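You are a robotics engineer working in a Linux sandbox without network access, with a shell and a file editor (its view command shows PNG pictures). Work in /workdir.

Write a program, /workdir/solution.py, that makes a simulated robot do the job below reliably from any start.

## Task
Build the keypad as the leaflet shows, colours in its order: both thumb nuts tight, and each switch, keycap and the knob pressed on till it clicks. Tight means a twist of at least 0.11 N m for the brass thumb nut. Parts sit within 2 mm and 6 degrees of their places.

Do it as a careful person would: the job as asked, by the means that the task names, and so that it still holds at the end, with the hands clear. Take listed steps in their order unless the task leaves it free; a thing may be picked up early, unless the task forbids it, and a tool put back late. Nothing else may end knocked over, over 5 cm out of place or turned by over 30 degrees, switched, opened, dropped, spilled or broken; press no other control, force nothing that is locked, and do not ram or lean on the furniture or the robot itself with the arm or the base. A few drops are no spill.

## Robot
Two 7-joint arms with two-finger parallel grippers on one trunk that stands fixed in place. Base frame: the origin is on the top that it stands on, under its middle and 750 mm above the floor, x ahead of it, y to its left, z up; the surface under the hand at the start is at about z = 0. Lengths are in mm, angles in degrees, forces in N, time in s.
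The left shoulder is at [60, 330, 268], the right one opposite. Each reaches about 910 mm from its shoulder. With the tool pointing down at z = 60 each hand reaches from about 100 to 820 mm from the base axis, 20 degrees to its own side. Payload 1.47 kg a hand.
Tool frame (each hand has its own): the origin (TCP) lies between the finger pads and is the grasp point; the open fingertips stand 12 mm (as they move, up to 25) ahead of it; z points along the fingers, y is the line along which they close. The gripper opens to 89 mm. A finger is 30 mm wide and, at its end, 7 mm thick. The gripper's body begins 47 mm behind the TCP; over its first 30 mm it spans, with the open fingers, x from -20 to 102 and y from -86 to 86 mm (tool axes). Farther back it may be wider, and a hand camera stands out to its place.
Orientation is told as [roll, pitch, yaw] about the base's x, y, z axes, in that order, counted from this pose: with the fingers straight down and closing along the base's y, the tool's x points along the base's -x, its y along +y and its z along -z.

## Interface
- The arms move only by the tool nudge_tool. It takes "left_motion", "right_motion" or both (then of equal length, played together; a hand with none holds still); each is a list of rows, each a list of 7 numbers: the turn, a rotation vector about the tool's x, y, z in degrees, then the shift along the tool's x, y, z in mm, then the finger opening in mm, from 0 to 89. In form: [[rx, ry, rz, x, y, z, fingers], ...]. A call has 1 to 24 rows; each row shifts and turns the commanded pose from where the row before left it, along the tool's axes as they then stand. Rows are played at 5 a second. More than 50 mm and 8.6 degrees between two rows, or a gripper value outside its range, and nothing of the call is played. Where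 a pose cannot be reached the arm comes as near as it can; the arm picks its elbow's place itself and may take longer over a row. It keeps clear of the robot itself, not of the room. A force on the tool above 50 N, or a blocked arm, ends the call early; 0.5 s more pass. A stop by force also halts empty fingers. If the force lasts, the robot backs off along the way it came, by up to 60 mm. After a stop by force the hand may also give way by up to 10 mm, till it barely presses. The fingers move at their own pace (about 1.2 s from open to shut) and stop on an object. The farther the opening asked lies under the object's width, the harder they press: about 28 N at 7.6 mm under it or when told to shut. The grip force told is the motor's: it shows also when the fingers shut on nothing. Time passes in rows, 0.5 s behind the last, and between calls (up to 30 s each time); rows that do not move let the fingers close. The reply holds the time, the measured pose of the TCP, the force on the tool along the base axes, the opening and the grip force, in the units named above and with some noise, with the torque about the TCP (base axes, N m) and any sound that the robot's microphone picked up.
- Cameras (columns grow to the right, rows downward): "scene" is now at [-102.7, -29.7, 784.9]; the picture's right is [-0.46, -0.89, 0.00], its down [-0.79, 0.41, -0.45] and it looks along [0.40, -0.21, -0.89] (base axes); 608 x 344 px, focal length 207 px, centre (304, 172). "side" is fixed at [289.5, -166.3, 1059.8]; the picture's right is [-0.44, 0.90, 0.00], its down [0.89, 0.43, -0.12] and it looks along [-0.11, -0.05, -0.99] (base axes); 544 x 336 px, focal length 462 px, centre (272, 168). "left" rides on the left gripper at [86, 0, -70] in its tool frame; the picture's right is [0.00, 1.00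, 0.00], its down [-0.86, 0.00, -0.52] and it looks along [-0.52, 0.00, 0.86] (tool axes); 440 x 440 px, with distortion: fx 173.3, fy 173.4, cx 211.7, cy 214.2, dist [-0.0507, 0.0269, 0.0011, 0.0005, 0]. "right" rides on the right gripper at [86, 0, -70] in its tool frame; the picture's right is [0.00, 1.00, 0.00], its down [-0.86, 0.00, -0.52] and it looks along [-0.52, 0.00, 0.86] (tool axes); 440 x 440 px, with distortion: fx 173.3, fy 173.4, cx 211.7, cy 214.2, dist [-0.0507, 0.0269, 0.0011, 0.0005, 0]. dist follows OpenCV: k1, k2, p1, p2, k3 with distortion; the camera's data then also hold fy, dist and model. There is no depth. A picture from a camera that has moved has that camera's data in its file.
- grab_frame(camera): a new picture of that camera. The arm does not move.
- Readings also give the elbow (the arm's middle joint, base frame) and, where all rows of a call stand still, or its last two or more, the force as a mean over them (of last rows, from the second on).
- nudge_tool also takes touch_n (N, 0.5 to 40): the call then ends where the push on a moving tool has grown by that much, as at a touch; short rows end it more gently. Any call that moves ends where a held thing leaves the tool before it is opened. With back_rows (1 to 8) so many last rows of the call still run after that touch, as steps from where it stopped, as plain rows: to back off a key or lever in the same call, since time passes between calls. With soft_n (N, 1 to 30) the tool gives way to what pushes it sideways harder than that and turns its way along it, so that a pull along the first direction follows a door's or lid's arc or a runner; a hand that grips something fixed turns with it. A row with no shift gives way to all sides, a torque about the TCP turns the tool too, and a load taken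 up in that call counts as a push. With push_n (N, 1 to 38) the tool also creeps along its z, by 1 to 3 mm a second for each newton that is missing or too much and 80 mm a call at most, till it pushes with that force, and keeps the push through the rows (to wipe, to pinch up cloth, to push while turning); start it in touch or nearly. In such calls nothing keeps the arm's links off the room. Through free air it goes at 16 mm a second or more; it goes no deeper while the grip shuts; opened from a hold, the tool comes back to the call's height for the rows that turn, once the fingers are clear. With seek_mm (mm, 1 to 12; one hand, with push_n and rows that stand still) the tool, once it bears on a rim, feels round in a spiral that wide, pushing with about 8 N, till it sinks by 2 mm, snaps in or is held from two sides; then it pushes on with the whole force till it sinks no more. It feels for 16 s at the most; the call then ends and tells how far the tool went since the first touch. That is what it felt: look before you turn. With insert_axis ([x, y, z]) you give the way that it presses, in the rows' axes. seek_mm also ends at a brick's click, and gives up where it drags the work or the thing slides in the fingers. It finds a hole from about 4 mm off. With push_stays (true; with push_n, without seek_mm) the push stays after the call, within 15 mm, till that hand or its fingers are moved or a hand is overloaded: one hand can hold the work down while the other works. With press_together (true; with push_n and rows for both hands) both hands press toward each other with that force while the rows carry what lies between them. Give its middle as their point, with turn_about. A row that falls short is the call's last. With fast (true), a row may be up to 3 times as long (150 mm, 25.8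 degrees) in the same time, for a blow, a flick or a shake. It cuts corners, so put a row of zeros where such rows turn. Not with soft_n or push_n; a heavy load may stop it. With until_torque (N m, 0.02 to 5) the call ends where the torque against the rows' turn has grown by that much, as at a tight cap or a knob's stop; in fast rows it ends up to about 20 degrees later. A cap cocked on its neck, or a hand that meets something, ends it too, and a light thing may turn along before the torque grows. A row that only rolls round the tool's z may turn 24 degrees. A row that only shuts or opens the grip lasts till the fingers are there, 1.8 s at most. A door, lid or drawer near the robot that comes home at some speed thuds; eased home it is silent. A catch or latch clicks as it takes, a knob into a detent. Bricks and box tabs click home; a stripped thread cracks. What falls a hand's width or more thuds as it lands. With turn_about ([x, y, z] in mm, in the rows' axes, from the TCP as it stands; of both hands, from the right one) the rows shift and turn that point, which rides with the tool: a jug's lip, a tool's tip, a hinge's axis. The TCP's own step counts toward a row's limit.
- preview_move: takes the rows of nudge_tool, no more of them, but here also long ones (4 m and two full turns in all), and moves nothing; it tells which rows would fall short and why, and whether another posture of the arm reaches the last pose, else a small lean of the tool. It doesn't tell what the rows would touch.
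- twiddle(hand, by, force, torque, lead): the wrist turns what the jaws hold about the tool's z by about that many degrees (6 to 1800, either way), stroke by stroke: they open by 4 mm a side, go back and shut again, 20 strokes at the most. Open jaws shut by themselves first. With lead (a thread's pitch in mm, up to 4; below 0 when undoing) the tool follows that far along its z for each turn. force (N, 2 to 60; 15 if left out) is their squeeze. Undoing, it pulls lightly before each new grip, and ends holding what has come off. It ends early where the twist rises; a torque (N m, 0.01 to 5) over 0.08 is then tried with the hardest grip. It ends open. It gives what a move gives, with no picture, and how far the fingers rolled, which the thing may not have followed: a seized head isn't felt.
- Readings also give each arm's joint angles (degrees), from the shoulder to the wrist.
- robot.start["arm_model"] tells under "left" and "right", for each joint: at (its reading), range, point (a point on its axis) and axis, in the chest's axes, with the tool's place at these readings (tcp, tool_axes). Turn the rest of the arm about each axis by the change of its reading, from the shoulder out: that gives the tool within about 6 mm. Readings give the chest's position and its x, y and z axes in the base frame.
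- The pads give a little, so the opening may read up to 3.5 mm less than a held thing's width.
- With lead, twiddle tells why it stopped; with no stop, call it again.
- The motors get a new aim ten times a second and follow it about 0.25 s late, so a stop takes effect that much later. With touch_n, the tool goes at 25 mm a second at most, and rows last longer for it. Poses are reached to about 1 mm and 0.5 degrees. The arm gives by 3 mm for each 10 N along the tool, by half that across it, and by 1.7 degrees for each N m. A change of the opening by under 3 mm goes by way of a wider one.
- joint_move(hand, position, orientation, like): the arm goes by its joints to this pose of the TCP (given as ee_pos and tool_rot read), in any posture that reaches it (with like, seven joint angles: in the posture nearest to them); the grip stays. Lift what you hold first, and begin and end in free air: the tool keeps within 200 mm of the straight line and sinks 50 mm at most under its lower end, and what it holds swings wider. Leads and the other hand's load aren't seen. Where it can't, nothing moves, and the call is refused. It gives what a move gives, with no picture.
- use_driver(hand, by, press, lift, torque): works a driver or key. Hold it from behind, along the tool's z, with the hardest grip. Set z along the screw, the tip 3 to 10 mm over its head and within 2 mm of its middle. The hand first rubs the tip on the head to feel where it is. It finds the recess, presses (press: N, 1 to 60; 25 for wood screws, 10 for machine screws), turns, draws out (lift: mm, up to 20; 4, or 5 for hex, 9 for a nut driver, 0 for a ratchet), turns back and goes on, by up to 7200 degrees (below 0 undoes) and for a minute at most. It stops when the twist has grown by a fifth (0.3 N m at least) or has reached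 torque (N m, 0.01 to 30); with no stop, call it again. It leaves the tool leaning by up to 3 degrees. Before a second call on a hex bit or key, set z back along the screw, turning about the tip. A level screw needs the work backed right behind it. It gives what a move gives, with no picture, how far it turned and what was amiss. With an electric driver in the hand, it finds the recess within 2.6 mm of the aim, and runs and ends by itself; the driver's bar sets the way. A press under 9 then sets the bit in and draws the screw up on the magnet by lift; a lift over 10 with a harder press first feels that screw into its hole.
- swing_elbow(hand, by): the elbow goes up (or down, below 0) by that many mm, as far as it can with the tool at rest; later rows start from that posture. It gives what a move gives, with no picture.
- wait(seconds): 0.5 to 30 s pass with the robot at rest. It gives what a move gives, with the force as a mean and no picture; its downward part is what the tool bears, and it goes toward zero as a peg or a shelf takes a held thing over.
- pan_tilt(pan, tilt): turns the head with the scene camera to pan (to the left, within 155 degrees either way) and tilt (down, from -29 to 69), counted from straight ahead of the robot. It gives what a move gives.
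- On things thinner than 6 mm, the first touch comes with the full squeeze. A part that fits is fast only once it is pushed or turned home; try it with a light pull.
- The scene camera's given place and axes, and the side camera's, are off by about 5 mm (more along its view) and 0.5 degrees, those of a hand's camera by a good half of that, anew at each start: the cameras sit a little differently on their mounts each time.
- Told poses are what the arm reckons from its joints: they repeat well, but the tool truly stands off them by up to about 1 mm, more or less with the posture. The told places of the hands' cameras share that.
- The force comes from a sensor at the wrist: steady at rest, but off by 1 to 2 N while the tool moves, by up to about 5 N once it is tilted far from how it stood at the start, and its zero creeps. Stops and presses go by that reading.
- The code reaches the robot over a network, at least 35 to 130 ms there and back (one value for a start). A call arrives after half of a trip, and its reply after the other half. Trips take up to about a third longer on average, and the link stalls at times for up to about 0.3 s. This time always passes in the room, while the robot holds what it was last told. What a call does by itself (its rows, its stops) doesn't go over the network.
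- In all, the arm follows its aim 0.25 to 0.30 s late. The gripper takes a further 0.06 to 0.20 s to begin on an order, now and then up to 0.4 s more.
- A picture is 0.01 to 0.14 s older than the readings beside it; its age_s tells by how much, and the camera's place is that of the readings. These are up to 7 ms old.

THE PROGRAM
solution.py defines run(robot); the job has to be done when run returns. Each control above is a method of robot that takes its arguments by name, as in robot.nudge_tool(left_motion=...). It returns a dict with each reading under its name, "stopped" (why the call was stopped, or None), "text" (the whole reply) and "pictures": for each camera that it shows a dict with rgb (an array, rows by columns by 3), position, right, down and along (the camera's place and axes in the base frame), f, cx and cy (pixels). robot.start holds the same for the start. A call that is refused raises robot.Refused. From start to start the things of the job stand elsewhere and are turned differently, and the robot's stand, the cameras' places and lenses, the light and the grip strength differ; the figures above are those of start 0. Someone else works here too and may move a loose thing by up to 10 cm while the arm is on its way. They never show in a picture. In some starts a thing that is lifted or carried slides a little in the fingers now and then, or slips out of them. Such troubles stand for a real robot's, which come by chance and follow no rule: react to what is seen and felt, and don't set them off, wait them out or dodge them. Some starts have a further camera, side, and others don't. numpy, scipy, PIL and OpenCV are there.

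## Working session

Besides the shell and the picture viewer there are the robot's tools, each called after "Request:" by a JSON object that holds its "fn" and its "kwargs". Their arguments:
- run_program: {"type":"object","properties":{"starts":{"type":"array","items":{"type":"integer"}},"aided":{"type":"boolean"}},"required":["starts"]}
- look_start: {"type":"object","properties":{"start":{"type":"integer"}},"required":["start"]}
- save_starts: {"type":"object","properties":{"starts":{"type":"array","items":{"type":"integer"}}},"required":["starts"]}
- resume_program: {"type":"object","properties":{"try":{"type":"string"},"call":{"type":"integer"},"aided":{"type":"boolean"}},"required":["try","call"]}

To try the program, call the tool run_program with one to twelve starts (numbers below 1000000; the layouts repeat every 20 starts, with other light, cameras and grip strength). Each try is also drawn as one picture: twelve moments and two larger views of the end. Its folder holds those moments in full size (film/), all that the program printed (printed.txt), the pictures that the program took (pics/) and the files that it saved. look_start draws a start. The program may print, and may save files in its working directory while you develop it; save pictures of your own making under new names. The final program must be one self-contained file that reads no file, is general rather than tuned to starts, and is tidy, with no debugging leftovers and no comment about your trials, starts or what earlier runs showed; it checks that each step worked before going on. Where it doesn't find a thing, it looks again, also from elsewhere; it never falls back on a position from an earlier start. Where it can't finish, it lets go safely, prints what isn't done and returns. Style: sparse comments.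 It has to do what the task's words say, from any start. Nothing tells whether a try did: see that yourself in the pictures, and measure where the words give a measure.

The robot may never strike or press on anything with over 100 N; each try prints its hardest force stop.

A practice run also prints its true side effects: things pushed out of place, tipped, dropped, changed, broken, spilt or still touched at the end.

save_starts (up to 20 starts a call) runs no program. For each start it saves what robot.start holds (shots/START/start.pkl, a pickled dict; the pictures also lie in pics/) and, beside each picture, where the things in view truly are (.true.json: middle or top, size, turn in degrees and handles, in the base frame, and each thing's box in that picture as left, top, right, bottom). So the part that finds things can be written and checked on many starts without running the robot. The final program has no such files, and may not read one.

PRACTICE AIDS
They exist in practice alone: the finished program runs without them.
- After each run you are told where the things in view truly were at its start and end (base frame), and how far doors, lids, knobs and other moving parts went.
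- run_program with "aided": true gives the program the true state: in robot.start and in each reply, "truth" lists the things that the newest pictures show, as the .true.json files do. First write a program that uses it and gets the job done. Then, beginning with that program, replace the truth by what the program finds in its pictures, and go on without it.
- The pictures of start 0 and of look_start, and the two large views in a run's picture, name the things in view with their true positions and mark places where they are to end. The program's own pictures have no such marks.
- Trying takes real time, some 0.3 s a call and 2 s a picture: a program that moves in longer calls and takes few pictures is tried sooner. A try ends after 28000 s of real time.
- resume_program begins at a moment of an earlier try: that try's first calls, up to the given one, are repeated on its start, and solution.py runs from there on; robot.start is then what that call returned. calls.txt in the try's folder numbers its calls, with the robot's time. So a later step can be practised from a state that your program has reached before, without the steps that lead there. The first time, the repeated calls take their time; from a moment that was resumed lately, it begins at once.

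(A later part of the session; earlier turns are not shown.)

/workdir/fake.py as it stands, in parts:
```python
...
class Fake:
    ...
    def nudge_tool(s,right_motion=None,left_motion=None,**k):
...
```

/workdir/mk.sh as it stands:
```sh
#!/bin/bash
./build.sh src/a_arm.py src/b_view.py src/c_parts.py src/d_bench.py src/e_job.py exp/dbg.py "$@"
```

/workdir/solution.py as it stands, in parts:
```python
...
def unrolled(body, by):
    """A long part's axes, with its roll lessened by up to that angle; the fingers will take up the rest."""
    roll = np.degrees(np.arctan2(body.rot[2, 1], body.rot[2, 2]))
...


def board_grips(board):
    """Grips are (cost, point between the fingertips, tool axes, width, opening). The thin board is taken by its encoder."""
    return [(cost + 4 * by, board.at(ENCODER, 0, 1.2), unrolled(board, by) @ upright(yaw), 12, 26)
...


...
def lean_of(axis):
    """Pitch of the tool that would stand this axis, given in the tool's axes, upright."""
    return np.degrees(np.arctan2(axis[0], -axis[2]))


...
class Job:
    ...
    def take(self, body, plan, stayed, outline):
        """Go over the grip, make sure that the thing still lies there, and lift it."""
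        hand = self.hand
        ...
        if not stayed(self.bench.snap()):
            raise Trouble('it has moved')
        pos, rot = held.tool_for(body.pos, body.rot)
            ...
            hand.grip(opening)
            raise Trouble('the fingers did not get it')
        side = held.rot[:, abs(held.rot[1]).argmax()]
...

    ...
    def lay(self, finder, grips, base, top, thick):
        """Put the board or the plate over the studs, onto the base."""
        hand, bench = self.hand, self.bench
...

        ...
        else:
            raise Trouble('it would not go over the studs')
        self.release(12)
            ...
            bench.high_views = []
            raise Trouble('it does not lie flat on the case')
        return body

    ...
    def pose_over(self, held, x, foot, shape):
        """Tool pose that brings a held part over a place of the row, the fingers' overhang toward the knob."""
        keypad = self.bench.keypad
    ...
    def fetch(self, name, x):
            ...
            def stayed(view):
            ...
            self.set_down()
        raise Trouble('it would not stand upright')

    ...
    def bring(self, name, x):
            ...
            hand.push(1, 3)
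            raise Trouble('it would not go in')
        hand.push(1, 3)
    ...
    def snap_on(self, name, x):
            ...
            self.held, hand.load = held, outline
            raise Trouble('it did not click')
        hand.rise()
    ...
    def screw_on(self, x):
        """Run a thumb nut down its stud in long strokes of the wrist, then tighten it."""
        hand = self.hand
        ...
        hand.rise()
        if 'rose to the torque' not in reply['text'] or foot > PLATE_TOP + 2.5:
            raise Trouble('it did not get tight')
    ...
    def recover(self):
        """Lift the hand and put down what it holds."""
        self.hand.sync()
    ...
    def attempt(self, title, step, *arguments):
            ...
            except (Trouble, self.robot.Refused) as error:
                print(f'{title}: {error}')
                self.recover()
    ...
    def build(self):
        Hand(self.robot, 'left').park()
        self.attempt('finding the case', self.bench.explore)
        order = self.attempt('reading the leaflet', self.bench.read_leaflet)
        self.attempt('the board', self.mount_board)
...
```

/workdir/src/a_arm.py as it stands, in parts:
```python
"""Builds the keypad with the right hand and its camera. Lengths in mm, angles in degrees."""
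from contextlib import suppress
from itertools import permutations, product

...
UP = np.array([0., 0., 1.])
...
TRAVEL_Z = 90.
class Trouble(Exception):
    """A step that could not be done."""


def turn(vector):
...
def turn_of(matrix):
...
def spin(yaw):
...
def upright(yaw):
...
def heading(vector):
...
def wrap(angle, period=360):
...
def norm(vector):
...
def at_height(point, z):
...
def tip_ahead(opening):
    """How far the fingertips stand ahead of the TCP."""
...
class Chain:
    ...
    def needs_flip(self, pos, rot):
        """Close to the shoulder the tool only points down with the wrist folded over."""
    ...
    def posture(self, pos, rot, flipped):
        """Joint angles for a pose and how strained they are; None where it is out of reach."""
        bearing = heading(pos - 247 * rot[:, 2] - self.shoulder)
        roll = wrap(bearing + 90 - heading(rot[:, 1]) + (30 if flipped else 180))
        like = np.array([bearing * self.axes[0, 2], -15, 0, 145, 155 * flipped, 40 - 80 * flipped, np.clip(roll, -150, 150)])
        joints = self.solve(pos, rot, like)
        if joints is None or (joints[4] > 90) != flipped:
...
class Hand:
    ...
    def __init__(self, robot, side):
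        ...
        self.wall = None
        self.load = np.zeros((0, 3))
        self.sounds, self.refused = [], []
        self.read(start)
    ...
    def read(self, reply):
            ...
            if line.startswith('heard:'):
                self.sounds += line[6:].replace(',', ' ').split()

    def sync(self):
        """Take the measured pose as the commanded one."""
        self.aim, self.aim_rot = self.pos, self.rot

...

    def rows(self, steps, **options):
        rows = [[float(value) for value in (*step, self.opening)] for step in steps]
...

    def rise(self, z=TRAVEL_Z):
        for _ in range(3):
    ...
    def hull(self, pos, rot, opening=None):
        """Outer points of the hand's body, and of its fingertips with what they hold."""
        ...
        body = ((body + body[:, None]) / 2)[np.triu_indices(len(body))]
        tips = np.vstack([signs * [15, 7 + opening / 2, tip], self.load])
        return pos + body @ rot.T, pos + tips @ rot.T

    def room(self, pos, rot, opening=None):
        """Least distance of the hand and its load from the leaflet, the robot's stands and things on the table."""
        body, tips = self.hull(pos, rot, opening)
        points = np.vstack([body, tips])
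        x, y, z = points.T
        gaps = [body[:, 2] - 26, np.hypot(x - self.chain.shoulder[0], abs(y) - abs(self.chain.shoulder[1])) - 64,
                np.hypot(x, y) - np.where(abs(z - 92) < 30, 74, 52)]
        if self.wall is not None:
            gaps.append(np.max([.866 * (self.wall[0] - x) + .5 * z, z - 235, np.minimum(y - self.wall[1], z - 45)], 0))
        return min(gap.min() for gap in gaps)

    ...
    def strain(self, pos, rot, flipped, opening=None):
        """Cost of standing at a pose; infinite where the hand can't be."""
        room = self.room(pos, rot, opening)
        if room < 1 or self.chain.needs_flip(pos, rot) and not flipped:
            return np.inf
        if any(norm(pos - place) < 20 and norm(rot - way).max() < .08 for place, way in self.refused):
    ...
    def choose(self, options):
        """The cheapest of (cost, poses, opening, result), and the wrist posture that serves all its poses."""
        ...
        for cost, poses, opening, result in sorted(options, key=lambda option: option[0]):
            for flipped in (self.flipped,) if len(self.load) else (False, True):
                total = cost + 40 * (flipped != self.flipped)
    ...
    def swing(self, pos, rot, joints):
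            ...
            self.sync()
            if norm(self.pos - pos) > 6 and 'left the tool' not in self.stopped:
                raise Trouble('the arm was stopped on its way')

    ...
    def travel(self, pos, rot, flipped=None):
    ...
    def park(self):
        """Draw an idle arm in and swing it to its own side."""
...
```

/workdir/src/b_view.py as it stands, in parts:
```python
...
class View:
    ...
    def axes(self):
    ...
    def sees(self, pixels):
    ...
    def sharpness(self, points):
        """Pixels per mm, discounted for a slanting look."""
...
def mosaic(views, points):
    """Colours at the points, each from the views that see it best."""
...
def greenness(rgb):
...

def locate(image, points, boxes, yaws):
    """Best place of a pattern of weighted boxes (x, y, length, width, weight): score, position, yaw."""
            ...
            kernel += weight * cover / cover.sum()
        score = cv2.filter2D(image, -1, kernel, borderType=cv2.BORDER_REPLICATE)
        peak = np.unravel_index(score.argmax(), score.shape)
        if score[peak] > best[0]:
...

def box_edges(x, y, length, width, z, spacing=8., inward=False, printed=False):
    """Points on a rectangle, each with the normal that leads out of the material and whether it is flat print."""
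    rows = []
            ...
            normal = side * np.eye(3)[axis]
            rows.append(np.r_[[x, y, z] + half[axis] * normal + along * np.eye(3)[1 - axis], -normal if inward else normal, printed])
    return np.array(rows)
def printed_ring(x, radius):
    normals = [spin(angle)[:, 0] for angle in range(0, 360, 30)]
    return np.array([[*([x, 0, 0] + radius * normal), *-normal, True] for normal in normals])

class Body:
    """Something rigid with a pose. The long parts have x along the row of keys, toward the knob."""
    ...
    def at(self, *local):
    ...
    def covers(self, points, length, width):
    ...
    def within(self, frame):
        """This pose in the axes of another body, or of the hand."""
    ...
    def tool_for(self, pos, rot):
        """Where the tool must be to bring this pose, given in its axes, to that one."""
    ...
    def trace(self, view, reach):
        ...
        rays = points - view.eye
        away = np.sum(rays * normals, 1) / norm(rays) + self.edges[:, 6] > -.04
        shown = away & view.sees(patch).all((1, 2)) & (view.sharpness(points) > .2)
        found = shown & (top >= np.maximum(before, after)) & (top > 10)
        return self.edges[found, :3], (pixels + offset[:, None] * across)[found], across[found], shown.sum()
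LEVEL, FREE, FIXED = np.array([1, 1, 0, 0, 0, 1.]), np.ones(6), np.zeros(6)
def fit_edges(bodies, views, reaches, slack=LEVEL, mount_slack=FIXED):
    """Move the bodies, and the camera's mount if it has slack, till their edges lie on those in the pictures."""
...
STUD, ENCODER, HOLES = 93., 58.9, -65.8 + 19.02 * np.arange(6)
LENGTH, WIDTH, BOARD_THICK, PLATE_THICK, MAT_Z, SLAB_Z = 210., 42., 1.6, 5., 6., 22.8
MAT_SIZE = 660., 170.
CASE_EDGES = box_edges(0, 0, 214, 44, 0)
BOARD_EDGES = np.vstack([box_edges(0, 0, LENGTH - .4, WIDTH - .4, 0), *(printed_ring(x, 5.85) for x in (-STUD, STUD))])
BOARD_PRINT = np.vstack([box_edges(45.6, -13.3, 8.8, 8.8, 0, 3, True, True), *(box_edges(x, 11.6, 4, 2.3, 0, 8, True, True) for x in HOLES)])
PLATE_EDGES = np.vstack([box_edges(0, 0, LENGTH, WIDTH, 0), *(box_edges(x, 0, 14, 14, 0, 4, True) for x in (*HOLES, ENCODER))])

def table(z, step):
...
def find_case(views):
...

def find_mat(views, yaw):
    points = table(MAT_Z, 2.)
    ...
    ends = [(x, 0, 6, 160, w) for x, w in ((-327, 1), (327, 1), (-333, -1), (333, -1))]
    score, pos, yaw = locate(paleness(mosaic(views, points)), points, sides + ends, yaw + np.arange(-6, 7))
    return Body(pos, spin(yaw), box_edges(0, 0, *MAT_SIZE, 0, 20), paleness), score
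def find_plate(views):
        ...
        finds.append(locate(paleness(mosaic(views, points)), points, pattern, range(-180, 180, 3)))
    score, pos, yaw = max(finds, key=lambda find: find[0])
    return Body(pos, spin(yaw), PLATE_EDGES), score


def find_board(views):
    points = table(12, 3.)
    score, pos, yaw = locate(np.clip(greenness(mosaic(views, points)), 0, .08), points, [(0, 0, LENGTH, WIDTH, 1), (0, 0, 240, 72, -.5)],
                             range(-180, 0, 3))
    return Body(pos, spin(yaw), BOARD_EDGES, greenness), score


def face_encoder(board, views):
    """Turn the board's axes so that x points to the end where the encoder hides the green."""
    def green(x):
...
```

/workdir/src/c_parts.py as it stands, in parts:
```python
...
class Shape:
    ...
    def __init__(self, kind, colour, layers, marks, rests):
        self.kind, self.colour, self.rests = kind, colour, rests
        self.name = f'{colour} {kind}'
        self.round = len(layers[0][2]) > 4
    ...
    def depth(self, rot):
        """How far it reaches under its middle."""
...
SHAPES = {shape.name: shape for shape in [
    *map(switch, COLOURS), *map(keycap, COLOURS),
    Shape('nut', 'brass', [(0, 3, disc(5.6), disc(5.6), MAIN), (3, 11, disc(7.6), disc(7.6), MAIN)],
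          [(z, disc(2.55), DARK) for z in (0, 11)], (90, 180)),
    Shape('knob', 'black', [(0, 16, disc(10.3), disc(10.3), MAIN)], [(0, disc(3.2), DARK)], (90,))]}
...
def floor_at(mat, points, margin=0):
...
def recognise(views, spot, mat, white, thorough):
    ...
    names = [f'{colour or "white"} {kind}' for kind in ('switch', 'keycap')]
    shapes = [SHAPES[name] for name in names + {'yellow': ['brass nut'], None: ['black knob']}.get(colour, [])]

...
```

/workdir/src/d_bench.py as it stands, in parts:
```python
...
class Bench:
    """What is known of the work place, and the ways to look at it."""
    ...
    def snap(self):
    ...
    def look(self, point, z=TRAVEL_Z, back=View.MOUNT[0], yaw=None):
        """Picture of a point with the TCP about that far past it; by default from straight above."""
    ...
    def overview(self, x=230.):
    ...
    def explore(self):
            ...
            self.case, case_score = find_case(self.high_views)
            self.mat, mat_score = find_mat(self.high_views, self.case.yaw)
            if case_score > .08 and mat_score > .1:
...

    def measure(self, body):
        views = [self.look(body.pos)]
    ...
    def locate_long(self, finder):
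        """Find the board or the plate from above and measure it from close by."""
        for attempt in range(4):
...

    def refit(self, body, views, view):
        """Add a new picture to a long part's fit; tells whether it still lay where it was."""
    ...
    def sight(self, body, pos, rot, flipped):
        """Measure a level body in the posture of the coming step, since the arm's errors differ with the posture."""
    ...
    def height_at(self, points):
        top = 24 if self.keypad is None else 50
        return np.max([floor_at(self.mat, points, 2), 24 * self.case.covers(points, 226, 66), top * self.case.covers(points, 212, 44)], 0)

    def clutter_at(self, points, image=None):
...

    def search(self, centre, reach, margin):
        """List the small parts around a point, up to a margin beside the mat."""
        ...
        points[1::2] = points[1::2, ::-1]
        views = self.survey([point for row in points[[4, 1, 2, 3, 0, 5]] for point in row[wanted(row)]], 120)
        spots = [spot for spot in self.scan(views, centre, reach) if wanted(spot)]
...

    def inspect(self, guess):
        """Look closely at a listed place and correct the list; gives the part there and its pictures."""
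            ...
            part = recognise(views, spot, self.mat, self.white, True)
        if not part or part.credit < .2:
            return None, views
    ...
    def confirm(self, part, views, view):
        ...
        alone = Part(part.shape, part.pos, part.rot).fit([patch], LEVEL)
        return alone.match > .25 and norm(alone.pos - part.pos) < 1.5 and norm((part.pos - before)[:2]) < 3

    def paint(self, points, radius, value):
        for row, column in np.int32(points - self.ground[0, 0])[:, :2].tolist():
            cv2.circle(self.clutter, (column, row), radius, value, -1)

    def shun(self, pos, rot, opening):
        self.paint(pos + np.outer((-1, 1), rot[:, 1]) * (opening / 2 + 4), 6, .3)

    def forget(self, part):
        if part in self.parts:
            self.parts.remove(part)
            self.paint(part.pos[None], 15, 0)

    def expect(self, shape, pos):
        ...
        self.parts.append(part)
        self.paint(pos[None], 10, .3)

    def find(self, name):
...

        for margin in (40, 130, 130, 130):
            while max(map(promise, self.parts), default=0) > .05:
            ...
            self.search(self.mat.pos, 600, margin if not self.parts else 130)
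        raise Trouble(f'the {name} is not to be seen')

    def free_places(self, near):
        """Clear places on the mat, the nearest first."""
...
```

View /workdir/tmp/a.png

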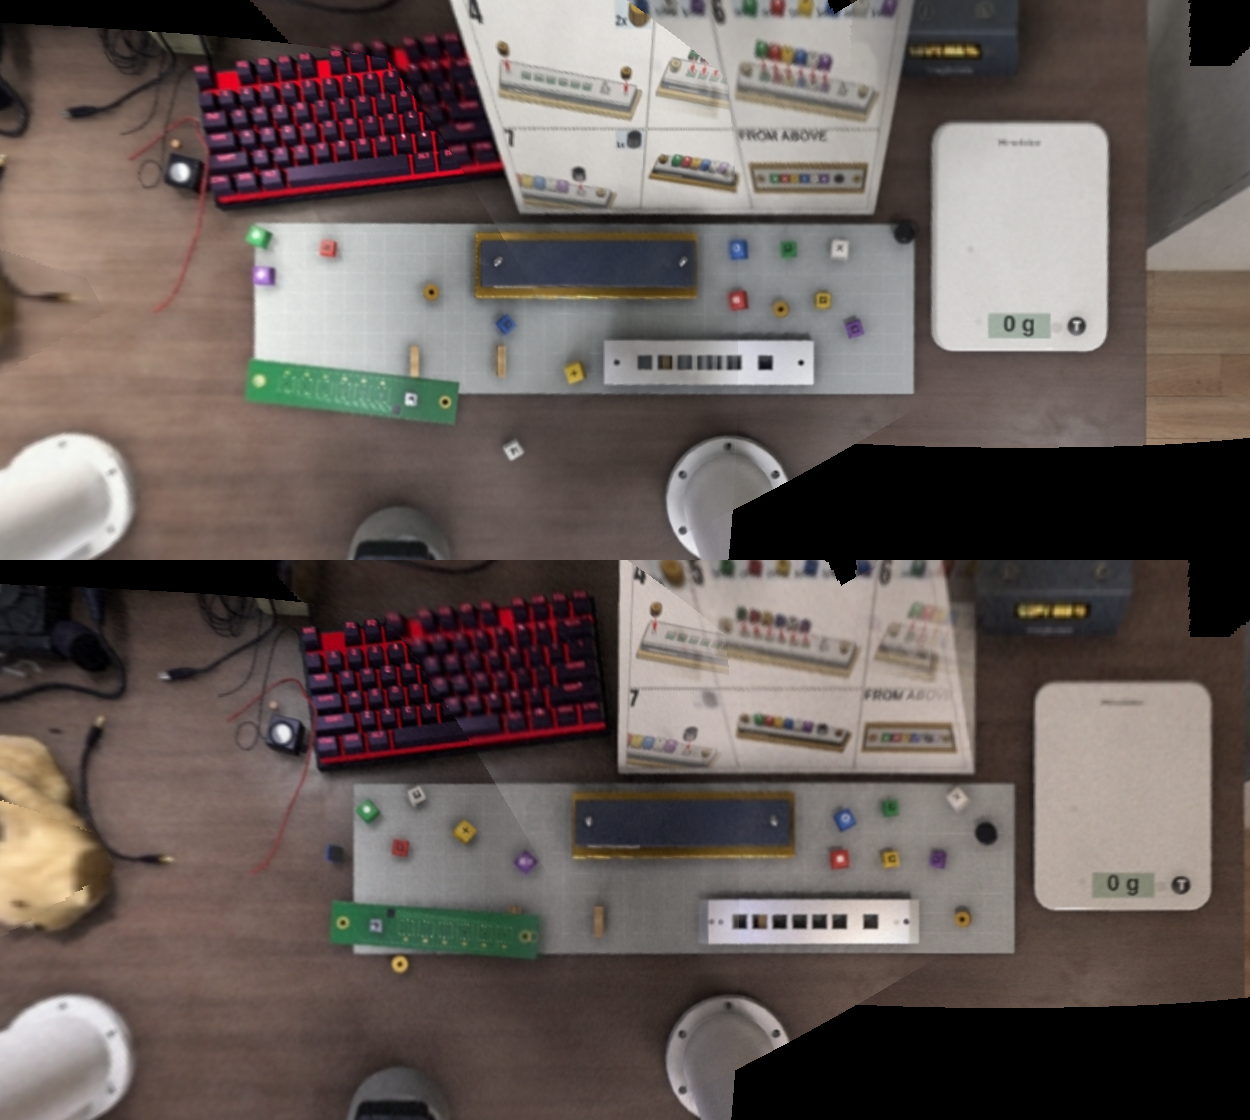

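```bash
cd /workdir; cp -r src src_0223; python3 - <<'E'
def sub(path, pairs):
    s=open(path).read()
    for a,b in pairs:
        assert s.count(a)==1,(path,a,s.count(a))
        s=s.replace(a,b)
    open(path,'w').write(s)
def between(path,a,b,new):
    s=open(path).read(); i=s.index(a); j=s.index(b,i) if b else len(s)
    open(path,'w').write(s[:i]+new+s[j:])

A='src/a_arm.py'
sub(A,[("from contextlib import suppress\n","import re\nfrom collections import namedtuple\nfrom contextlib import suppress\n"),
('''    """A step that could not be done."""
''','''    """A step that went wrong and can be tried again."""


class Dropped(Exception):
    """What was held has left the fingers."""


class Stuck(Exception):
    """A step that cannot be done."""
'''),
('''        bearing = heading(pos - 247 * rot[:, 2] - self.shoulder)
        roll = wrap(bearing + 90 - heading(rot[:, 1]) + (30 if flipped else 180))
        like = np.array([bearing * self.axes[0, 2], -15, 0, 145, 155 * flipped, 40 - 80 * flipped, np.clip(roll, -150, 150)])
''','''        wrist = (pos - 247 * rot[:, 2] - self.shoulder)[:2]
        bearing = heading(wrist)
        roll = wrap(bearing + 90 - heading(rot[:, 1]) + (30 if flipped else 180))
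        like = np.array([bearing, -15, 0, 145, 155 * flipped, 40 - 80 * flipped, np.clip(roll, -150, 150)])
        if flipped and bearing > -50 and norm(wrist) > 185:
            like[:3] += [-55, 27, 55]  # with the elbow out, the shoulder does not spin round as the hand goes down
'''),
("        self.load = np.zeros((0, 3))\n        self.sounds","        self.load = None\n        self.sounds"),
('''                self.sounds += line[6:].replace(',', ' ').split()
''','''                self.sounds += line[6:].replace(',', ' ').split()
        if self.load is not None and (self.width < 8 or 'left the tool' in self.stopped):
            self.load = None
            raise Dropped('it slipped out of the fingers')
'''),
("        tips = np.vstack([signs * [15, 7 + opening / 2, tip], self.load])\n","        tips = np.vstack([signs * [15, 7 + opening / 2, tip], *([] if self.load is None else [self.load])])\n"),
("(self.flipped,) if len(self.load) else (False, True)","(False, True) if self.load is None else (self.flipped,)"),
("            if norm(self.pos - pos) > 6 and 'left the tool' not in self.stopped:\n                raise","        if norm(self.pos - pos) > 6:\n            raise"),
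('''        if room < 1 or self.chain.needs_flip(pos, rot) and not flipped:
''','''        to_other_arm = norm((pos - self.chain.shoulder * [1, -1, 1])[:2])
        if room < 1 or to_other_arm < (245 if flipped else 175) or self.chain.needs_flip(pos, rot) and not flipped:
'''),
])
between(A,"    def rows(self","    def rise(self",'''    def follow(self, poses, **options):
        """One call through the poses; each row makes up for the rounding of those before it."""
        rows, aim, aim_rot = [], self.aim, self.aim_rot
        for pos, rot in poses:
            step = np.round(np.r_[turn_of(aim_rot.T @ rot), (pos - aim) @ aim_rot], 1)
            aim, aim_rot = aim + aim_rot @ step[3:], aim_rot @ turn(step[:3])
            rows.append([float(value) for value in (*step, self.opening)])
        self.read(self.robot.nudge_tool(**{self.side + '_motion': rows}, **options))
        self.aim, self.aim_rot = aim, aim_rot
        if self.stopped or 'push_n' in options or norm(aim - self.pos) > 6:
            self.sync()

    def stay(self, count, **options):
        self.follow([(self.aim, self.aim_rot)] * count, **options)

    def grip(self, opening):
        self.opening = opening
        self.stay(1)

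    def push(self, force, count, **options):
        self.stay(count, push_n=force, **(options or {'soft_n': 1}))

    def line(self, pos, rot=None, step=25., **options):
        """Straight move; tells whether the tool got there."""
        shift, twist = pos - self.aim, np.zeros(3) if rot is None else turn_of(self.aim_rot.T @ rot)
        count = int(max(norm(shift) / step, norm(twist) / 8)) + 1
        poses = [(self.aim + share * shift, self.aim_rot @ turn(share * twist)) for share in np.arange(1, count + 1) / count]
        for i in range(0, count, 24):
            self.follow(poses[i:i + 24], **options)
            if self.stopped:
                return False
        return norm(self.pos - pos) < 3

    def roll_to(self, angle, **options):
        """Turn the last joint to an angle; gives the size of that turn."""
        by = angle - self.joints[6]
        self.follow([(self.aim, self.aim_rot @ spin(part)) for part in np.linspace(0, by, int(abs(by) / 23.8) + 2)[1:]], **options)
        return by

''')
between(A,"        body, tips = self.hull(pos, rot, opening)\n        points","        return min(gap",'''        body, tips = self.hull(pos, rot, opening)
        x, y, z = np.vstack([tips, *self.hull(pos, rot, 89)]).T  # the robot guards itself as if the fingers were open
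        gaps = [body[:, 2] - 26, np.hypot(x - self.chain.shoulder[0], abs(y) - abs(self.chain.shoulder[1])) - 64,
                np.hypot(x, y) - np.where(abs(z - 92) < 30, 74, 52)]
        if self.wall is not None:
            x, y, z = np.vstack([body, tips]).T
            gaps.append(np.max([.866 * (self.wall[0] - x) + .5 * z, z - 235, np.minimum(y - self.wall[1], z - 45)], 0))
''')

B='src/b_view.py'
sub(B,[("def locate(image, points, boxes, yaws):","def locate(image, points, boxes, yaws, allowed=True):"),
("        score = cv2.filter2D(image, -1, kernel, borderType=cv2.BORDER_REPLICATE)\n","        score = np.where(allowed, cv2.filter2D(image, -1, kernel, borderType=cv2.BORDER_REPLICATE), -1)\n"),
('''def box_edges(x, y, length, width, z, spacing=8., inward=False, printed=False):
    """Points on a rectangle, each with the normal that leads out of the material and whether it is flat print."""''',
'''RIM, PRINT, FINE_PRINT = range(3)


def box_edges(x, y, length, width, z, spacing=8., inward=False, kind=RIM):
    """Points on a rectangle, each with the normal that leads out of the material and the kind of its edge."""'''),
("-normal if inward else normal, printed])","-normal if inward else normal, kind])"),
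("*-normal, True] for","*-normal, PRINT] for"),
('''        away = np.sum(rays * normals, 1) / norm(rays) + self.edges[:, 6] > -.04
        shown = away & view.sees(patch).all((1, 2)) & (view.sharpness(points) > .2)
''','''        kinds, sharpness = self.edges[:, 6], view.sharpness(points)
        shown = (kinds != RIM) | (np.sum(rays * normals, 1) / norm(rays) > -.04)
        shown &= view.sees(patch).all((1, 2)) & np.where(kinds == FINE_PRINT, (sharpness > .55) & (reach <= 3), sharpness > .2)
'''),
('''BOARD_EDGES = np.vstack([box_edges(0, 0, LENGTH - .4, WIDTH - .4, 0), *(printed_ring(x, 5.85) for x in (-STUD, STUD))])
BOARD_PRINT = np.vstack([box_edges(45.6, -13.3, 8.8, 8.8, 0, 3, True, True), *(box_edges(x, 11.6, 4, 2.3, 0, 8, True, True) for x in HOLES)])
''','''BOARD_EDGES = np.vstack([box_edges(0, 0, LENGTH - .4, WIDTH - .4, 0), *(printed_ring(x, 5.85) for x in (-STUD, STUD)),
                         box_edges(45.6, -13.3, 8.8, 8.8, 0, 3, True, FINE_PRINT),
                         *(box_edges(x, 11.6, 4, 2.3, 0, 8, True, FINE_PRINT) for x in HOLES)])
'''),
("def find_mat(views, yaw):","def find_mat(views, case):"),
("sides + ends, yaw + np.arange(-6, 7))","sides + ends, case.yaw + np.arange(-6, 7),\n                             case.covers(points, MAT_SIZE[0] - LENGTH, MAT_SIZE[1] - WIDTH))"),
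('''    score, pos, yaw = max(finds, key=lambda find: find[0])
    return Body(pos, spin(yaw), PLATE_EDGES), score
''','''    _, pos, yaw = max(finds, key=lambda find: find[0])
    return [Body(pos, spin(yaw), PLATE_EDGES)]
''')])
between(B,"def find_board(views):",None,'''def find_board(views):
    """The board both ways round, each placed by the end that would be the encoder's, since the other may be hidden."""
    points = table(12, 3.)
    green = np.clip(greenness(mosaic(views, points)), 0, .08)
    pattern = [(0, 0, LENGTH, WIDTH, 1), (0, 0, 240, 72, -.5), (100, 0, 10, WIDTH, .15), (110, 0, 10, WIDTH, -.15)]
    _, pos, yaw = locate(green, points, pattern, range(0, 360, 3))
    _, other, back = locate(green, points, pattern, range(yaw + 177, yaw + 184, 3))
    return [Body(pos, spin(yaw), BOARD_EDGES, greenness), Body(other, spin(back), BOARD_EDGES, greenness)]
''')

D='src/d_bench.py'
sub(D,[("find_mat(self.high_views, self.case.yaw)","find_mat(self.high_views, self.case)"),
('''        top = 24 if self.keypad is None else 50
        return np.max([floor_at(self.mat, points, 2), 24 * self.case.covers(points, 226, 66), top * self.case.covers(points, 212, 44)], 0)
''','''        top = 26 if self.keypad is None else 50
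        return np.max([floor_at(self.mat, points, 2), 13 * self.case.covers(points, 226, 66), top * self.case.covers(points, 217, 48)], 0)
'''),
("alone.match > .25 and","alone.match > .12 and"),
('''    def shun(self, pos, rot, opening):
        self.paint(pos + np.outer((-1, 1), rot[:, 1]) * (opening / 2 + 4), 6, .3)

''',''),
('''    def paint(self, points, radius, value):
        for row, column in np.int32(points - self.ground[0, 0])[:, :2].tolist():
            cv2.circle(self.clutter, (column, row), radius, value, -1)
''','''    def paint(self, point, radius, value):
        row, column = np.int32(point - self.ground[0, 0])[:2].tolist()
        cv2.circle(self.clutter, (column, row), radius, value, -1)
'''),
("self.paint(part.pos[None], 15, 0)","self.paint(part.pos, 15, 0)"),("self.paint(pos[None], 10, .3)","self.paint(pos, 10, .3)"),
("    def search(self, centre, reach, margin):","    def search(self, centre, reach, margin, z=120):"),
("for point in row[wanted(row)]], 120)","for point in row[wanted(row)]], z)"),
])
between(D,"    def measure(self, body):","    def refit(",'''    def measure(self, guesses):
        """Look closely at a long part; gives the guess that fits it best, and the pictures."""
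        first = guesses[0]
        views = [self.look(first.pos)]
        for side in (-1, 1):
            with suppress(Trouble):
                views.append(self.look(first.at(80 * side, 40 * side, 0)))
        for body in guesses:
            if self.case.covers(body.pos, 60, 30):
                body.plain_reach = 0  # on the case only its colour tells the board's rim from the case's
            fit_edges([body], views, (12, 8, 5, 3, 2, 1.5), FREE)
        return max(guesses, key=lambda body: body.match), views

    def locate_long(self, finder):
        """Find the board or the plate from above and measure it from close by."""
        for attempt in range(4):
            if attempt or not self.high_views:
                self.overview((230., 230., 160., 290.)[attempt])
            guesses = finder(self.high_views)
            for body in guesses:
                fit_edges([body], self.high_views, (6, 4, 2), FREE * .3)
            body, views = self.measure(guesses)
            if body.match > .45:
                return body, views
        raise Trouble('it is not to be seen')

''')
between(D,"        for margin in (40, 130, 130, 130):","    def free_places",'''        if not self.parts:
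            self.search(self.mat.pos, 600, 40)
        for least, z in ((.35, 120), (.3, 90), (.2, 140), (.2, None)):
            while max(map(promise, self.parts), default=0) > .05:
                guess = max(self.parts, key=promise)
                part, views = self.inspect(guess, least)
                if part and part.shape is shape:
                    return part, views
                if guess.shape is shape and guess.credit > .45 and not lost:
                    lost.append(guess)
                    self.search(guess.pos, 130, 130)
            if z:
                self.search(self.mat.pos, 600, 130, z)
        raise Stuck(f'the {name} is not to be seen')

''')
sub(D,[("    def inspect(self, guess):","    def inspect(self, guess, least):"),("part.credit < .2:","part.credit < least:")])
E
cat > src/e_job.py <<'E'


# ---------------------------------------------------------------- gripping

BOARD_TOP, PLATE_TOP, STUD_TOP = 25.6, 30.6, 40.
# Width in the fingers, fingertips above its foot, its foot when home, and the top of what it goes on.
Fit = namedtuple('Fit', 'width rise home entry')
FITS = {'switch': Fit(13.5, 7.5, 25.7, PLATE_TOP), 'keycap': Fit(17.6, 4, 37, 41),
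        'nut': Fit(15.5, 4, 35.5, STUD_TOP), 'knob': Fit(20.8, 6, 31.6, 45)}
FINGER = np.array([[x * half, y, z] for x in np.linspace(-1, 1, 7)
                   for half, y, z in ((13, 0, 0), (13, 7, 0), (16, 0, -4), (16, 8, -4), (16, 11, -12), (16, 17, -30))])
# The point lies between the fingertips. A grip that is not direct only serves to set the part down better.
Grip = namedtuple('Grip', 'cost point rot width span opening direct')


def unrolled(body, by):
    """A long part's axes, with its roll lessened by up to that angle; the fingers will take up the rest."""
    roll = np.degrees(np.arctan2(body.rot[2, 1], body.rot[2, 2]))
    return body.rot @ turn([-np.clip(roll, -by, by), 0, 0])


def board_grips(board):
    """The thin board is taken by its encoder."""
    return [Grip(cost + 4 * by, board.at(ENCODER, 0, 1.2), unrolled(board, by) @ upright(yaw), 12, 12.5, 26, True)
            for (yaw, cost), by in product(((0, 0), (180, 60), (90, 90), (-90, 90)), (5, 10, 15))]


def plate_grips(plate):
    """The plate is best taken with most of it under the camera."""
    return [Grip(.5 * abs(x - 10) + 80 * (x < 0) + 60 - opening, plate.pos + rot @ [-x, 0, 6.5], rot, WIDTH, WIDTH, opening, True)
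            for rot in (unrolled(plate, 4) @ upright(yaw) for yaw in (0, 180))
            for x, opening in product((0, -20, 20, -45, 45, -70, 70), (60, 52))]


def upright_grips(part, detour):
    """Keys are held square and off centre, so that the fingers will stay clear of the key that was set before."""
    shape, fit, grips = part.shape, FITS[part.shape.kind], []
    foot = part.at(0, 0, fit.rise - shape.height / 2)
    for angle, offset, gap in product(range(0, 360, 15), (0, 6, -6, 9, -9), (11, 6)):
        rot = upright(part.yaw + angle)
        span = shape.width * (1 if shape.round else abs(spin(angle)[0]).sum())
        direct = offset == 0 if shape.round else offset != 0 and angle % 90 == 0
        cost = 2 * abs(offset) + 3 * (offset < 0) + 2 * (11 - gap) + (0 if direct else detour + 2 * (span - shape.width))
        grips.append(Grip(cost, foot + offset * rot[:, 0], rot, fit.width, span, span + gap, direct))
    return grips


def lean_of(axis):
    """Pitch of the tool that would stand this axis, given in the tool's axes, upright."""
    return np.degrees(np.arctan2(axis[0], -axis[2]))


def tipped_grips(part):
    axis, width = part.rot[:, 2], part.shape.width
    level = np.cross(axis, UP) if part.tilt < 170 else part.rot[:, 0]
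    sides = [level / norm(level)] if part.shape.round else [side for side in part.rot.T[:2] if abs(side[2]) < .72]
    grips = []
    for side, sign, pitch, offset, gap in product(sides, (1, -1), (0, -15, 15), (0, -6, 6), (12, 7)):
        side = side * [1, 1, min(1, .35 / (abs(side[2]) + 1e-6))]
        side /= norm(side)
        down = side * side[2] - UP
        down /= norm(down)
        rot = np.column_stack([np.cross(sign * side, down), sign * side, down]) @ turn([0, pitch, 0])
        lean = lean_of(axis @ rot)
        cost = 2 * abs(lean - np.clip(lean, -20, 60)) + .3 * abs(pitch) + .3 * abs(lean) + 2 * abs(offset) + 2 * (12 - gap)
        grips.append(Grip(cost + 100 * abs(side[2]), part.pos + rot @ [offset, 0, 3], rot, width, width + gap - 4, width + gap, False))
    return grips


class Job:
    def __init__(self, robot):
        self.robot = robot
        self.hand = Hand(robot, 'right')
        self.bench = Bench(robot, self.hand)
        self.held = self.source = self.board = None
        self.bumps = []

    def plan(self, body, grips, goal):
        """The best grip that is clear of obstacles and lets the arm reach the goal: (grip, body in the tool), posture."""
        options = []
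        for grip in grips:
            rot, local = grip.rot, FINGER + [0, grip.opening / 2, 0]
            fingers = grip.point + np.vstack([local, local * [1, -1, 1]]) @ rot.T
            lack = max(0, np.max(self.bench.height_at(fingers) + 1.2 - fingers[:, 2]))
            if lack < 4.5:
                pos = grip.point + (lack / rot[2, 2] - tip_ahead(grip.width)) * rot[:, 2]
                held = body.within(Body(pos, rot))
                clutter = self.bench.clutter_at(fingers[fingers[:, 2] < 24 - lack])
                bumps = sum(norm(pos - place) < 8 and abs(rot[:, 1] @ way) > .93 for place, way in self.bumps)
                cost = grip.cost + 10 * lack + 300 * clutter.max(initial=0) + 8 * clutter.sum() + 100 * bumps
                poses = [(pos, rot), (pos - 45 * rot[:, 2], rot), *(goal(held) if grip.direct else [])]
                options.append((cost, poses, grip.opening, (grip, held)))
        return self.hand.choose(options)

    def take(self, body, plan, stayed, outline):
        """Go over the grip, make sure that the thing still lies there, and lift it."""
        hand = self.hand
        (grip, held), flipped = plan
        pos, rot = held.tool_for(body.pos, body.rot)
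        if not 0 <= hand.opening - grip.opening < 2:
            hand.grip(grip.opening)
        hand.travel(pos - 45 * rot[:, 2], rot, flipped)
        if not stayed(self.bench.snap()):
            raise Trouble('it has moved')
        pos, rot = held.tool_for(body.pos, body.rot)
        hand.line(pos - 20 * rot[:, 2], rot, step=14)
        if not hand.line(pos, rot, step=5, touch_n=4) and norm(hand.pos - pos) > 2:
            self.bumps.append((pos, rot[:, 1]))
            if not hand.stopped:
                hand.refused.append((pos, rot))
            hand.line(hand.aim - 30 * rot[:, 2])
            raise Trouble('the fingers did not get down to it')
        held.pos += (pos - hand.pos) @ rot * [1, 0, 1]
        hand.grip(0)
        if not grip.width - 2.5 < hand.width < grip.span + 2:
            self.bumps.append((pos, rot[:, 1]))
            hand.grip(grip.opening)
            raise Trouble('the fingers did not get it')
        side = held.rot[:, abs(held.rot[1]).argmax()]
        held.rot = turn(np.degrees(np.cross(side, [0, side[1], 0]))) @ held.rot
        self.held, self.source, hand.load = held, body, held.pos + outline @ held.rot.T
        self.bench.forget(body)
        hand.rise(max(TRAVEL_Z, hand.pos[2] + 50))

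    def release(self, gap=9):
        self.held = self.hand.load = None
        self.hand.grip(self.hand.width + gap)

    def in_hand(self, edges=None, tint=None):
        return Body(self.hand.pos + self.hand.rot @ self.held.pos, self.hand.rot @ self.held.rot, edges, tint)

    def free_pose(self):
        """Tool pose that stands the held small part on a free place, as upright as the arm allows."""
        hand, held, options = self.hand, self.held, []
        lean, fingers = lean_of(held.rot[:, 2]), FINGER + [0, 0, tip_ahead(hand.width)]
        for (cost, place), yaw, share in product(self.bench.free_places(hand.pos), range(0, 360, 30), (1, .8, 0)):
            rot = upright(yaw) @ turn([0, share * np.clip(lean, -20, 60), 0])
            lowest = min((fingers @ rot[2]).min(), rot[2] @ held.pos - self.source.shape.depth(rot @ held.rot))
            pos = at_height(place - rot @ held.pos, MAT_Z + .5 - lowest)
            body = hand.hull(pos, rot)[0]
            if np.min(body[:, 2] - self.bench.height_at(body)) > 12:
                options.append((cost + 4 * (1 - share) * abs(lean), [(pos, rot), (pos + 55 * UP, rot)], None, (pos, rot)))
        return hand.choose(options)[0]

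    def set_down(self):
        """Put a long part back where it lay, a small one on a free place."""
        hand, source = self.hand, self.source
        pos, rot = self.free_pose() if isinstance(source, Part) else self.held.tool_for(source.pos, source.rot)
        hand.travel(pos + 55 * UP, rot)
        hand.line(pos + 12 * UP, rot)
        hand.line(pos, rot, step=3, touch_n=3)
        self.note_loose()
        self.release()
        hand.line(hand.aim - 25 * rot[:, 2] + 10 * UP, step=12)
        hand.rise()

    def note_loose(self):
        """Remember where to look first for what is leaving the fingers."""
        if isinstance(self.source, Part):
            self.bench.expect(self.source.shape, self.in_hand().pos)
        else:
            self.bench.high_views = []

    # ------------------------------------------------------------ board and plate

    def lay(self, finder, grips, base, top, thick):
        """Put the board or the plate over the studs, onto the base."""
        hand, bench = self.hand, self.bench
        body, views = bench.locate_long(finder)
        if bench.lies_home(body, top):
            return body
        bench.scan(views, body.pos, 130, body)

        def over_studs(held, z, x=0., y=0.):
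            return held.tool_for(at_height(base.at(x, y, 0), z), spin(base.yaw))

        plan = self.plan(body, grips(body), lambda held: [over_studs(held, z) for z in (top, 65)])
        bench.sight(base, *over_studs(plan[0][1], 60), plan[1])
        self.take(body, plan, lambda view: bench.refit(body, views, view), box_edges(0, 0, LENGTH + 4, WIDTH + 4, -thick, 20)[:, :3])
        while hand.room(hand.pos, hand.rot) < 5 and hand.pos[2] < 200:
            hand.rise(hand.pos[2] + 40)
        hand.travel(*over_studs(self.held, 65))
        carried = self.in_hand(body.edges, body.tint)
        fit_edges([carried], [bench.snap()], (5, 3, 2, 1.5), .1 * np.r_[1, 1, 1, 1 - abs(base.rot[:2, 0]), 1])
        self.held, start = carried.within(hand), STUD_TOP + thick + 3
        for x, y in sorted(product(.7 * np.arange(-3, 4), .6 * np.arange(-2, 3)), key=lambda shift: np.hypot(shift[0], 1.3 * shift[1])):
            hand.line(*over_studs(self.held, start + 3, x, y), step=8)
            hand.line(*over_studs(self.held, top, x, y), step=2, touch_n=3)
            if self.in_hand().pos[2] < STUD_TOP - 5.5:
                break
        else:
            raise Trouble('it would not go over the studs')
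        self.release(12)
        hand.rise()
        body.pos, body.rot = at_height(base.pos, top), base.rot
        if not bench.lies_home(bench.measure([body])[0], top):
            bench.high_views = []
            raise Trouble('it does not lie flat on the case')
        return body

    def mount_board(self):
        self.board = self.lay(find_board, board_grips, self.bench.case, BOARD_TOP, BOARD_THICK)

    def mount_plate(self):
        plate = self.lay(find_plate, plate_grips, self.board, PLATE_TOP, PLATE_THICK)
        self.bench.keypad = Body(at_height(plate.pos, PLATE_TOP), spin(plate.yaw), PLATE_EDGES)

    # ------------------------------------------------------------ the small parts

    def pose_over(self, held, x, foot, shape):
        """Tool pose that brings a held part over a place of the row, the fingers' overhang toward the knob."""
        keypad = self.bench.keypad
        rot = keypad.rot @ upright(180 * (held.pos[0] < 3))
        return at_height(keypad.at(x, 0, 0), foot + shape.height / 2) - rot @ held.pos, rot

    def fetch(self, name, x):
        """Get a part into the fingers; one that lies tipped or hemmed in is first stood on a free place."""
        bench = self.bench
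        for detours in range(6):
            part, views = bench.find(name)
            grips = upright_grips(part, 70 + 60 * detours) if part.tilt < 8 else tipped_grips(part)
            plan = self.plan(part, grips, lambda held: [self.pose_over(held, x, 35, part.shape)])
            self.take(part, plan, lambda view: bench.confirm(part, views, view), part.shape.points[::8])
            if plan[0][0].direct:
                return
            self.set_down()
        raise Trouble('it would not stand upright')

    def bring(self, name, x):
        """Fetch a part and hold it over its place, as measured from there."""
        hand, shape = self.hand, SHAPES[name]
        self.fetch(name, x)
        pos, rot = self.pose_over(self.held, x, 62, shape)
        views = []
        for place in (pos - 70 * rot[:, 0], pos):
            if place is pos or hand.strain(place, rot, hand.flipped) < np.inf:
                hand.travel(place, rot)
                views.append(self.bench.snap())
        self.bench.track_keypad(views, x if shape.kind in ('switch', 'nut') else None)
        hand.line(*self.pose_over(self.held, x, FITS[shape.kind].entry + 3, shape), step=7)
        hand.sounds.clear()

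    def foot_height(self):
        return self.in_hand().pos[2] - self.source.shape.height / 2

    @property
    def clicked(self):
        return self.hand.sounds.count('snap') > self.hand.sounds.count('pop')

    def insert(self, x):
        """Lower the held part softly into its place."""
        hand, shape = self.hand, self.source.shape
        home = FITS[shape.kind].home

        def entered():
            return self.clicked or self.foot_height() < home + 3.2

        if shape.kind == 'keycap':
            # A keycap that latches while it is gripped can lever its switch out, so it is only set on the stem.
            hand.line(at_height(hand.aim, self.pose_over(self.held, x, home + 1, shape)[0][2]), step=1.5, soft_n=2)
            if entered():
                return
        hand.push({'switch': 6, 'knob': 8}.get(shape.kind, 4), 12)
        for _ in range(2):
            if not entered() and shape.kind != 'keycap':
                hand.push(9, 8, seek_mm=3)
        done = entered()
        hand.push(1, 3)
        if not done:
            raise Trouble('it would not go in')

    def press(self, held, x, shape):
        """Press on a part with the shut fingers till it clicks."""
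        hand = self.hand
        pos, rot = self.pose_over(held, x, 0, shape)
        hand.grip(0)
        for force in (12, 17):
            if not self.clicked:
                hand.sync()
                hand.line(at_height(pos, FITS[shape.kind].home + shape.height + 4 + tip_ahead(0)), rot, step=8)
                hand.push(4, 5)
                hand.push(force, 6)
                hand.push(1, 4)
                hand.line(hand.aim + 8 * UP)

    def snap_on(self, name, x):
        """Set a switch, a keycap or the knob and press it on. If no click comes, lift it a little and begin again."""
        hand, shape = self.hand, SHAPES[name]
        self.bring(name, x)
        held, outline, fit = self.held, hand.load, FITS[shape.kind]
        for _ in range(3):
            self.insert(x)
            self.release()
            hand.line(hand.aim + (shape.height + 3) * UP, step=10)
            if not self.clicked:
                self.press(held, x, shape)
            if self.clicked:
                return hand.rise()
            hand.grip(shape.width + 9)
            hand.sync()
            hand.line(*self.pose_over(held, x, fit.home + .5, shape), step=5, touch_n=4)
            self.held, hand.load = held, outline
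            hand.grip(0)
            hand.line(*self.pose_over(held, x, fit.home + 5, shape), step=2)
        raise Trouble('it did not click')

    def tighten(self):
        """Turn the nut on in short strokes; gives the twist that it took, in N m."""
        reply = self.robot.twiddle(hand=self.hand.side, by=720, force=15, torque=.17, lead=1.)
        self.hand.read(reply)
        self.hand.sync()
        slipped_at = re.search(r'about ([\d.]+) N m', reply['text'])
        return .17 if 'rose to the torque' in reply['text'] else float(slipped_at[1]) if slipped_at else 0.

    def screw_on(self, x):
        """Run a thumb nut down its stud in long strokes of the wrist, then tighten it."""
        hand, shape = self.hand, SHAPES['brass nut']
        self.bring(shape.name, x)
        self.insert(x)
        held, outline = self.held, hand.load
        lowest = self.pose_over(held, x, PLATE_TOP, shape)[0][2]
        for _ in range(8):
            turned = hand.roll_to(168, until_torque=.08)
            if 'torque' in hand.stopped:
                break
            hand.grip(26)
            hand.line(at_height(hand.aim, max(lowest, hand.aim[2] - turned / 360)))
            hand.roll_to(-168)
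            hand.grip(0)
        self.held = hand.load = None
        tight = any(self.tighten() > .115 for _ in range(3)) and hand.pos[2] < lowest + 2.5
        if not tight:
            hand.grip(0)
            if hand.line(hand.aim + 12 * UP, step=2, touch_n=4):
                self.held, hand.load = held, outline
                raise Trouble('it did not take the thread')
        hand.grip(26)
        hand.rise()
        if not tight:
            raise Stuck('it does not get tight')

    # ------------------------------------------------------------ the whole job

    def recover(self):
        """Lift the hand and put down what it holds."""
        if self.held and self.hand.load is None:
            self.note_loose()
            self.held = None
        self.hand.sync()
        self.hand.rise()
        if self.held:
            self.set_down()

    def attempt(self, title, step, *arguments):
        for _ in range(8):
            try:
                self.recover()
                return step(*arguments)
            except (Trouble, Dropped, self.robot.Refused) as error:
                print(f'{title}: {error}')
        raise Stuck('it went wrong too often')

    def build(self):
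        """Take the leaflet's steps in their order; gives those that are not done."""
        steps = [('the circuit board', self.mount_board), ('the plate', self.mount_plate),
                 ('the first thumb nut', self.screw_on, -STUD), ('the second thumb nut', self.screw_on, STUD)]
        keys = [('the switches, the keycaps and the knob',)]
        try:
            Hand(self.robot, 'left').park()
            self.attempt('finding the case', self.bench.explore)
            order = self.attempt('reading the leaflet', self.bench.read_leaflet)
            parts = [(f'{colour} {kind}', x) for kind in ('switch', 'keycap') for colour, x in zip(order, HOLES)]
            steps, keys = steps + [(f'the {name}', self.snap_on, name, x) for name, x in (*parts, ('black knob', ENCODER))], []
            while steps:
                self.attempt(*steps[0])
                del steps[0]
        except Stuck as error:
            print(f'Giving up: {error}')
        return [step[0] for step in steps + keys]

    def withdraw(self):
        for _ in range(3):
            with suppress(Trouble, Dropped, self.robot.Refused):
                self.recover()
                return self.hand.rise(200)
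        if self.held:
            self.hand.line(at_height(self.hand.aim, tip_ahead(0) + 3), step=4, touch_n=3)
            self.release()
            self.hand.rise(200)
E
cat > src/f_run.py <<'E'


def run(robot):
    job = Job(robot)
    undone = job.build()
    job.withdraw()
    print('Not done: ' + ', '.join(undone) if undone else 'The keypad is built.')
E
cat > t18.py <<'E'
from vt import *
S=lib(*ALL); globals().update(S)
for run,s in [(22,s) for s in (15,0,5,11,2,4,16,19)]+[(21,9),(21,18),(21,11),(21,5)]:
    L=runlog(S,run,s); H=[]
    for l in L:
        if l['pos'][2]<200: break
        H.append(l['v'])
    case,cs=find_case(H); mat,ms=find_mat(H,case)
    G=find_board(H)
    for b in G: fit_edges([b],H,(6,4,2),FREE*.3)
    M=[l for l in L if l['tag'].endswith('measure')][:3]
    t=[t for l in M+L for t in l['truth'] if t['name']=='circuit board'][0]
    for b in G: fit_edges([b],[l['v'] for l in M],(12,8,5,3,2,1.5),FREE)
    G.sort(key=lambda b:-b.match); b=G[0]
    print(run,s,'mat',mat.pos[:2]-case.pos[:2],round(ms,2),'| board',b.pos-t['centre'],round(wrap(b.yaw-t['yaw']),1),round(b.tilt-t['tilt'],1),round(b.match,2),round(G[1].match,2))
E
python3 t18.py
```

```text
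22 15 mat [-40.  -1.] 0.34 | board [ 0.76  0.04 -7.96] 0.0 -0.2 0.74 0.25
22 0 mat [-40.   1.] 0.33 | board [ 0.37 15.39 15.89] -19.5 56.6 0.21 0.19
22 5 mat [-42.   0.] 0.34 | board [-0.   -0.3  -8.14] -0.1 0.6 0.94 0.53
22 11 mat [-42.   0.] 0.32 | board [50.27  6.63 -8.78] 165.6 -6.1 0.13 0.12
22 2 mat [-42.   4.] 0.31 | board [ 0.18 -0.38 -7.99] -0.4 0.8 0.96 0.6
22 4 mat [-40.   3.] 0.3 | board [ 0.32 -0.75 -8.65] 0.2 -0.0 0.9 0.54
22 16 mat [-42.  -1.] 0.32 | board [ 2.31 -0.36 -8.19] 0.3 2.2 0.89 0.57
22 19 mat [-40.   3.] 0.33 | board [ 0.02  0.67 -8.09] -0.6 0.3 0.93 0.53
21 9 mat [-40.   1.] 0.32 | board [ 2.28  0.45 -7.98] 0.1 1.1 0.96 0.58
21 18 mat [-40.   3.] 0.37 | board [-0.04 -3.27 -7.88] 0.1 1.6 0.97 0.53
21 11 mat [-42.  -2.] 0.32 | board [ 0.86  0.06 -8.15] -0.0 0.9 0.91 0.6
21 5 mat [-42.   0.] 0.33 | board [-0.11 -0.2  -8.34] -0.3 0.3 0.92 0.52
```

```bash
cd /workdir; grep -r -B3 -A2 "left the tool" runs/*/printed.txt runs/*/log.txt | cut -c1-230 | head -24
```

```text
runs/009_start0/printed.txt-above t 10.0 p [ 198.  -160.2   89.9] rot [0.0, 0.2, 90.0] F [ 0.2 -0.1  0.2] T [0.02 0.03 0.  ] w 88.9 0.0 q [ 69 -44 -24 175 -23  48 157]  
runs/009_start0/printed.txt-down t13 [ 199.  -159.7   40.9] [ 0.   0.2 90. ] F [0.2 0.2 0.3] T [-0.02  0.03  0.  ] w 58.0 0.1  
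runs/009_start0/printed.txt-shut t15 [ 199.7 -159.7   41.8] [ 0.  0. 90.] F [-0.6 -0.2  4. ] T [-0.04  0.02  0.  ] w 0.0 4.8  
runs/009_start0/printed.txt:up t16 [ 198.9 -159.8   53.8] [ 0.  -0.1 90. ] F [0.4 0.2 0.7] T [-0.01  0.04 -0.01] w 0.0 15.8 stopped in row 3 (right hand): the held thing left the tool; the commanded pose is now the measured one ['
runs/009_start0/printed.txt-[([202.0, -160.0, 26.0], -90.0, 0, [16.0, 37.0])]
runs/009_start0/printed.txt-over t 18.6 p [ 293.9 -285.1  100. ] rot [0.2, 0.1, 90.1] F [-0.1  0.   0.1] T [ 0.   -0.01  0.  ] w 0.0 22.7 q [ 10 -37   1 172   1  45 100]  
--
runs/021_start4/log.txt- 193 #151 measure 0.59 [ 198.56 -408.76   22.07] -89.99 0.7 0.69 ([199.0, -410.0, 19.0], -90.0, 0)
runs/021_start4/log.txt- 193 #151 plan 0.37 [-0.   -0.   19.47] (42.0, 50) flip True yaw -89.98
runs/021_start4/log.txt- 195 #153 refit True [ 198.13 -408.8    22.13] -89.78 2.53 0.7 ([199.0, -410.0, 19.0], -90.0, 0)
runs/021_start4/log.txt: 199 #156   * nudge_tool {} [200.1, -410.4, 47.0] [0.3, -0.1, 10.5] stopped in row 1 (right hand): the held thing left the tool; the commanded pose is now the measured one
runs/021_start4/log.txt- 201 #157 RECOVER
runs/021_start4/log.txt- 223 #176 measure 0.62 [ 232.24 -408.68   17.04] -90.0 15.9 0.9 ([232.0, -410.0, 14.0], -90.0, 15)
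```

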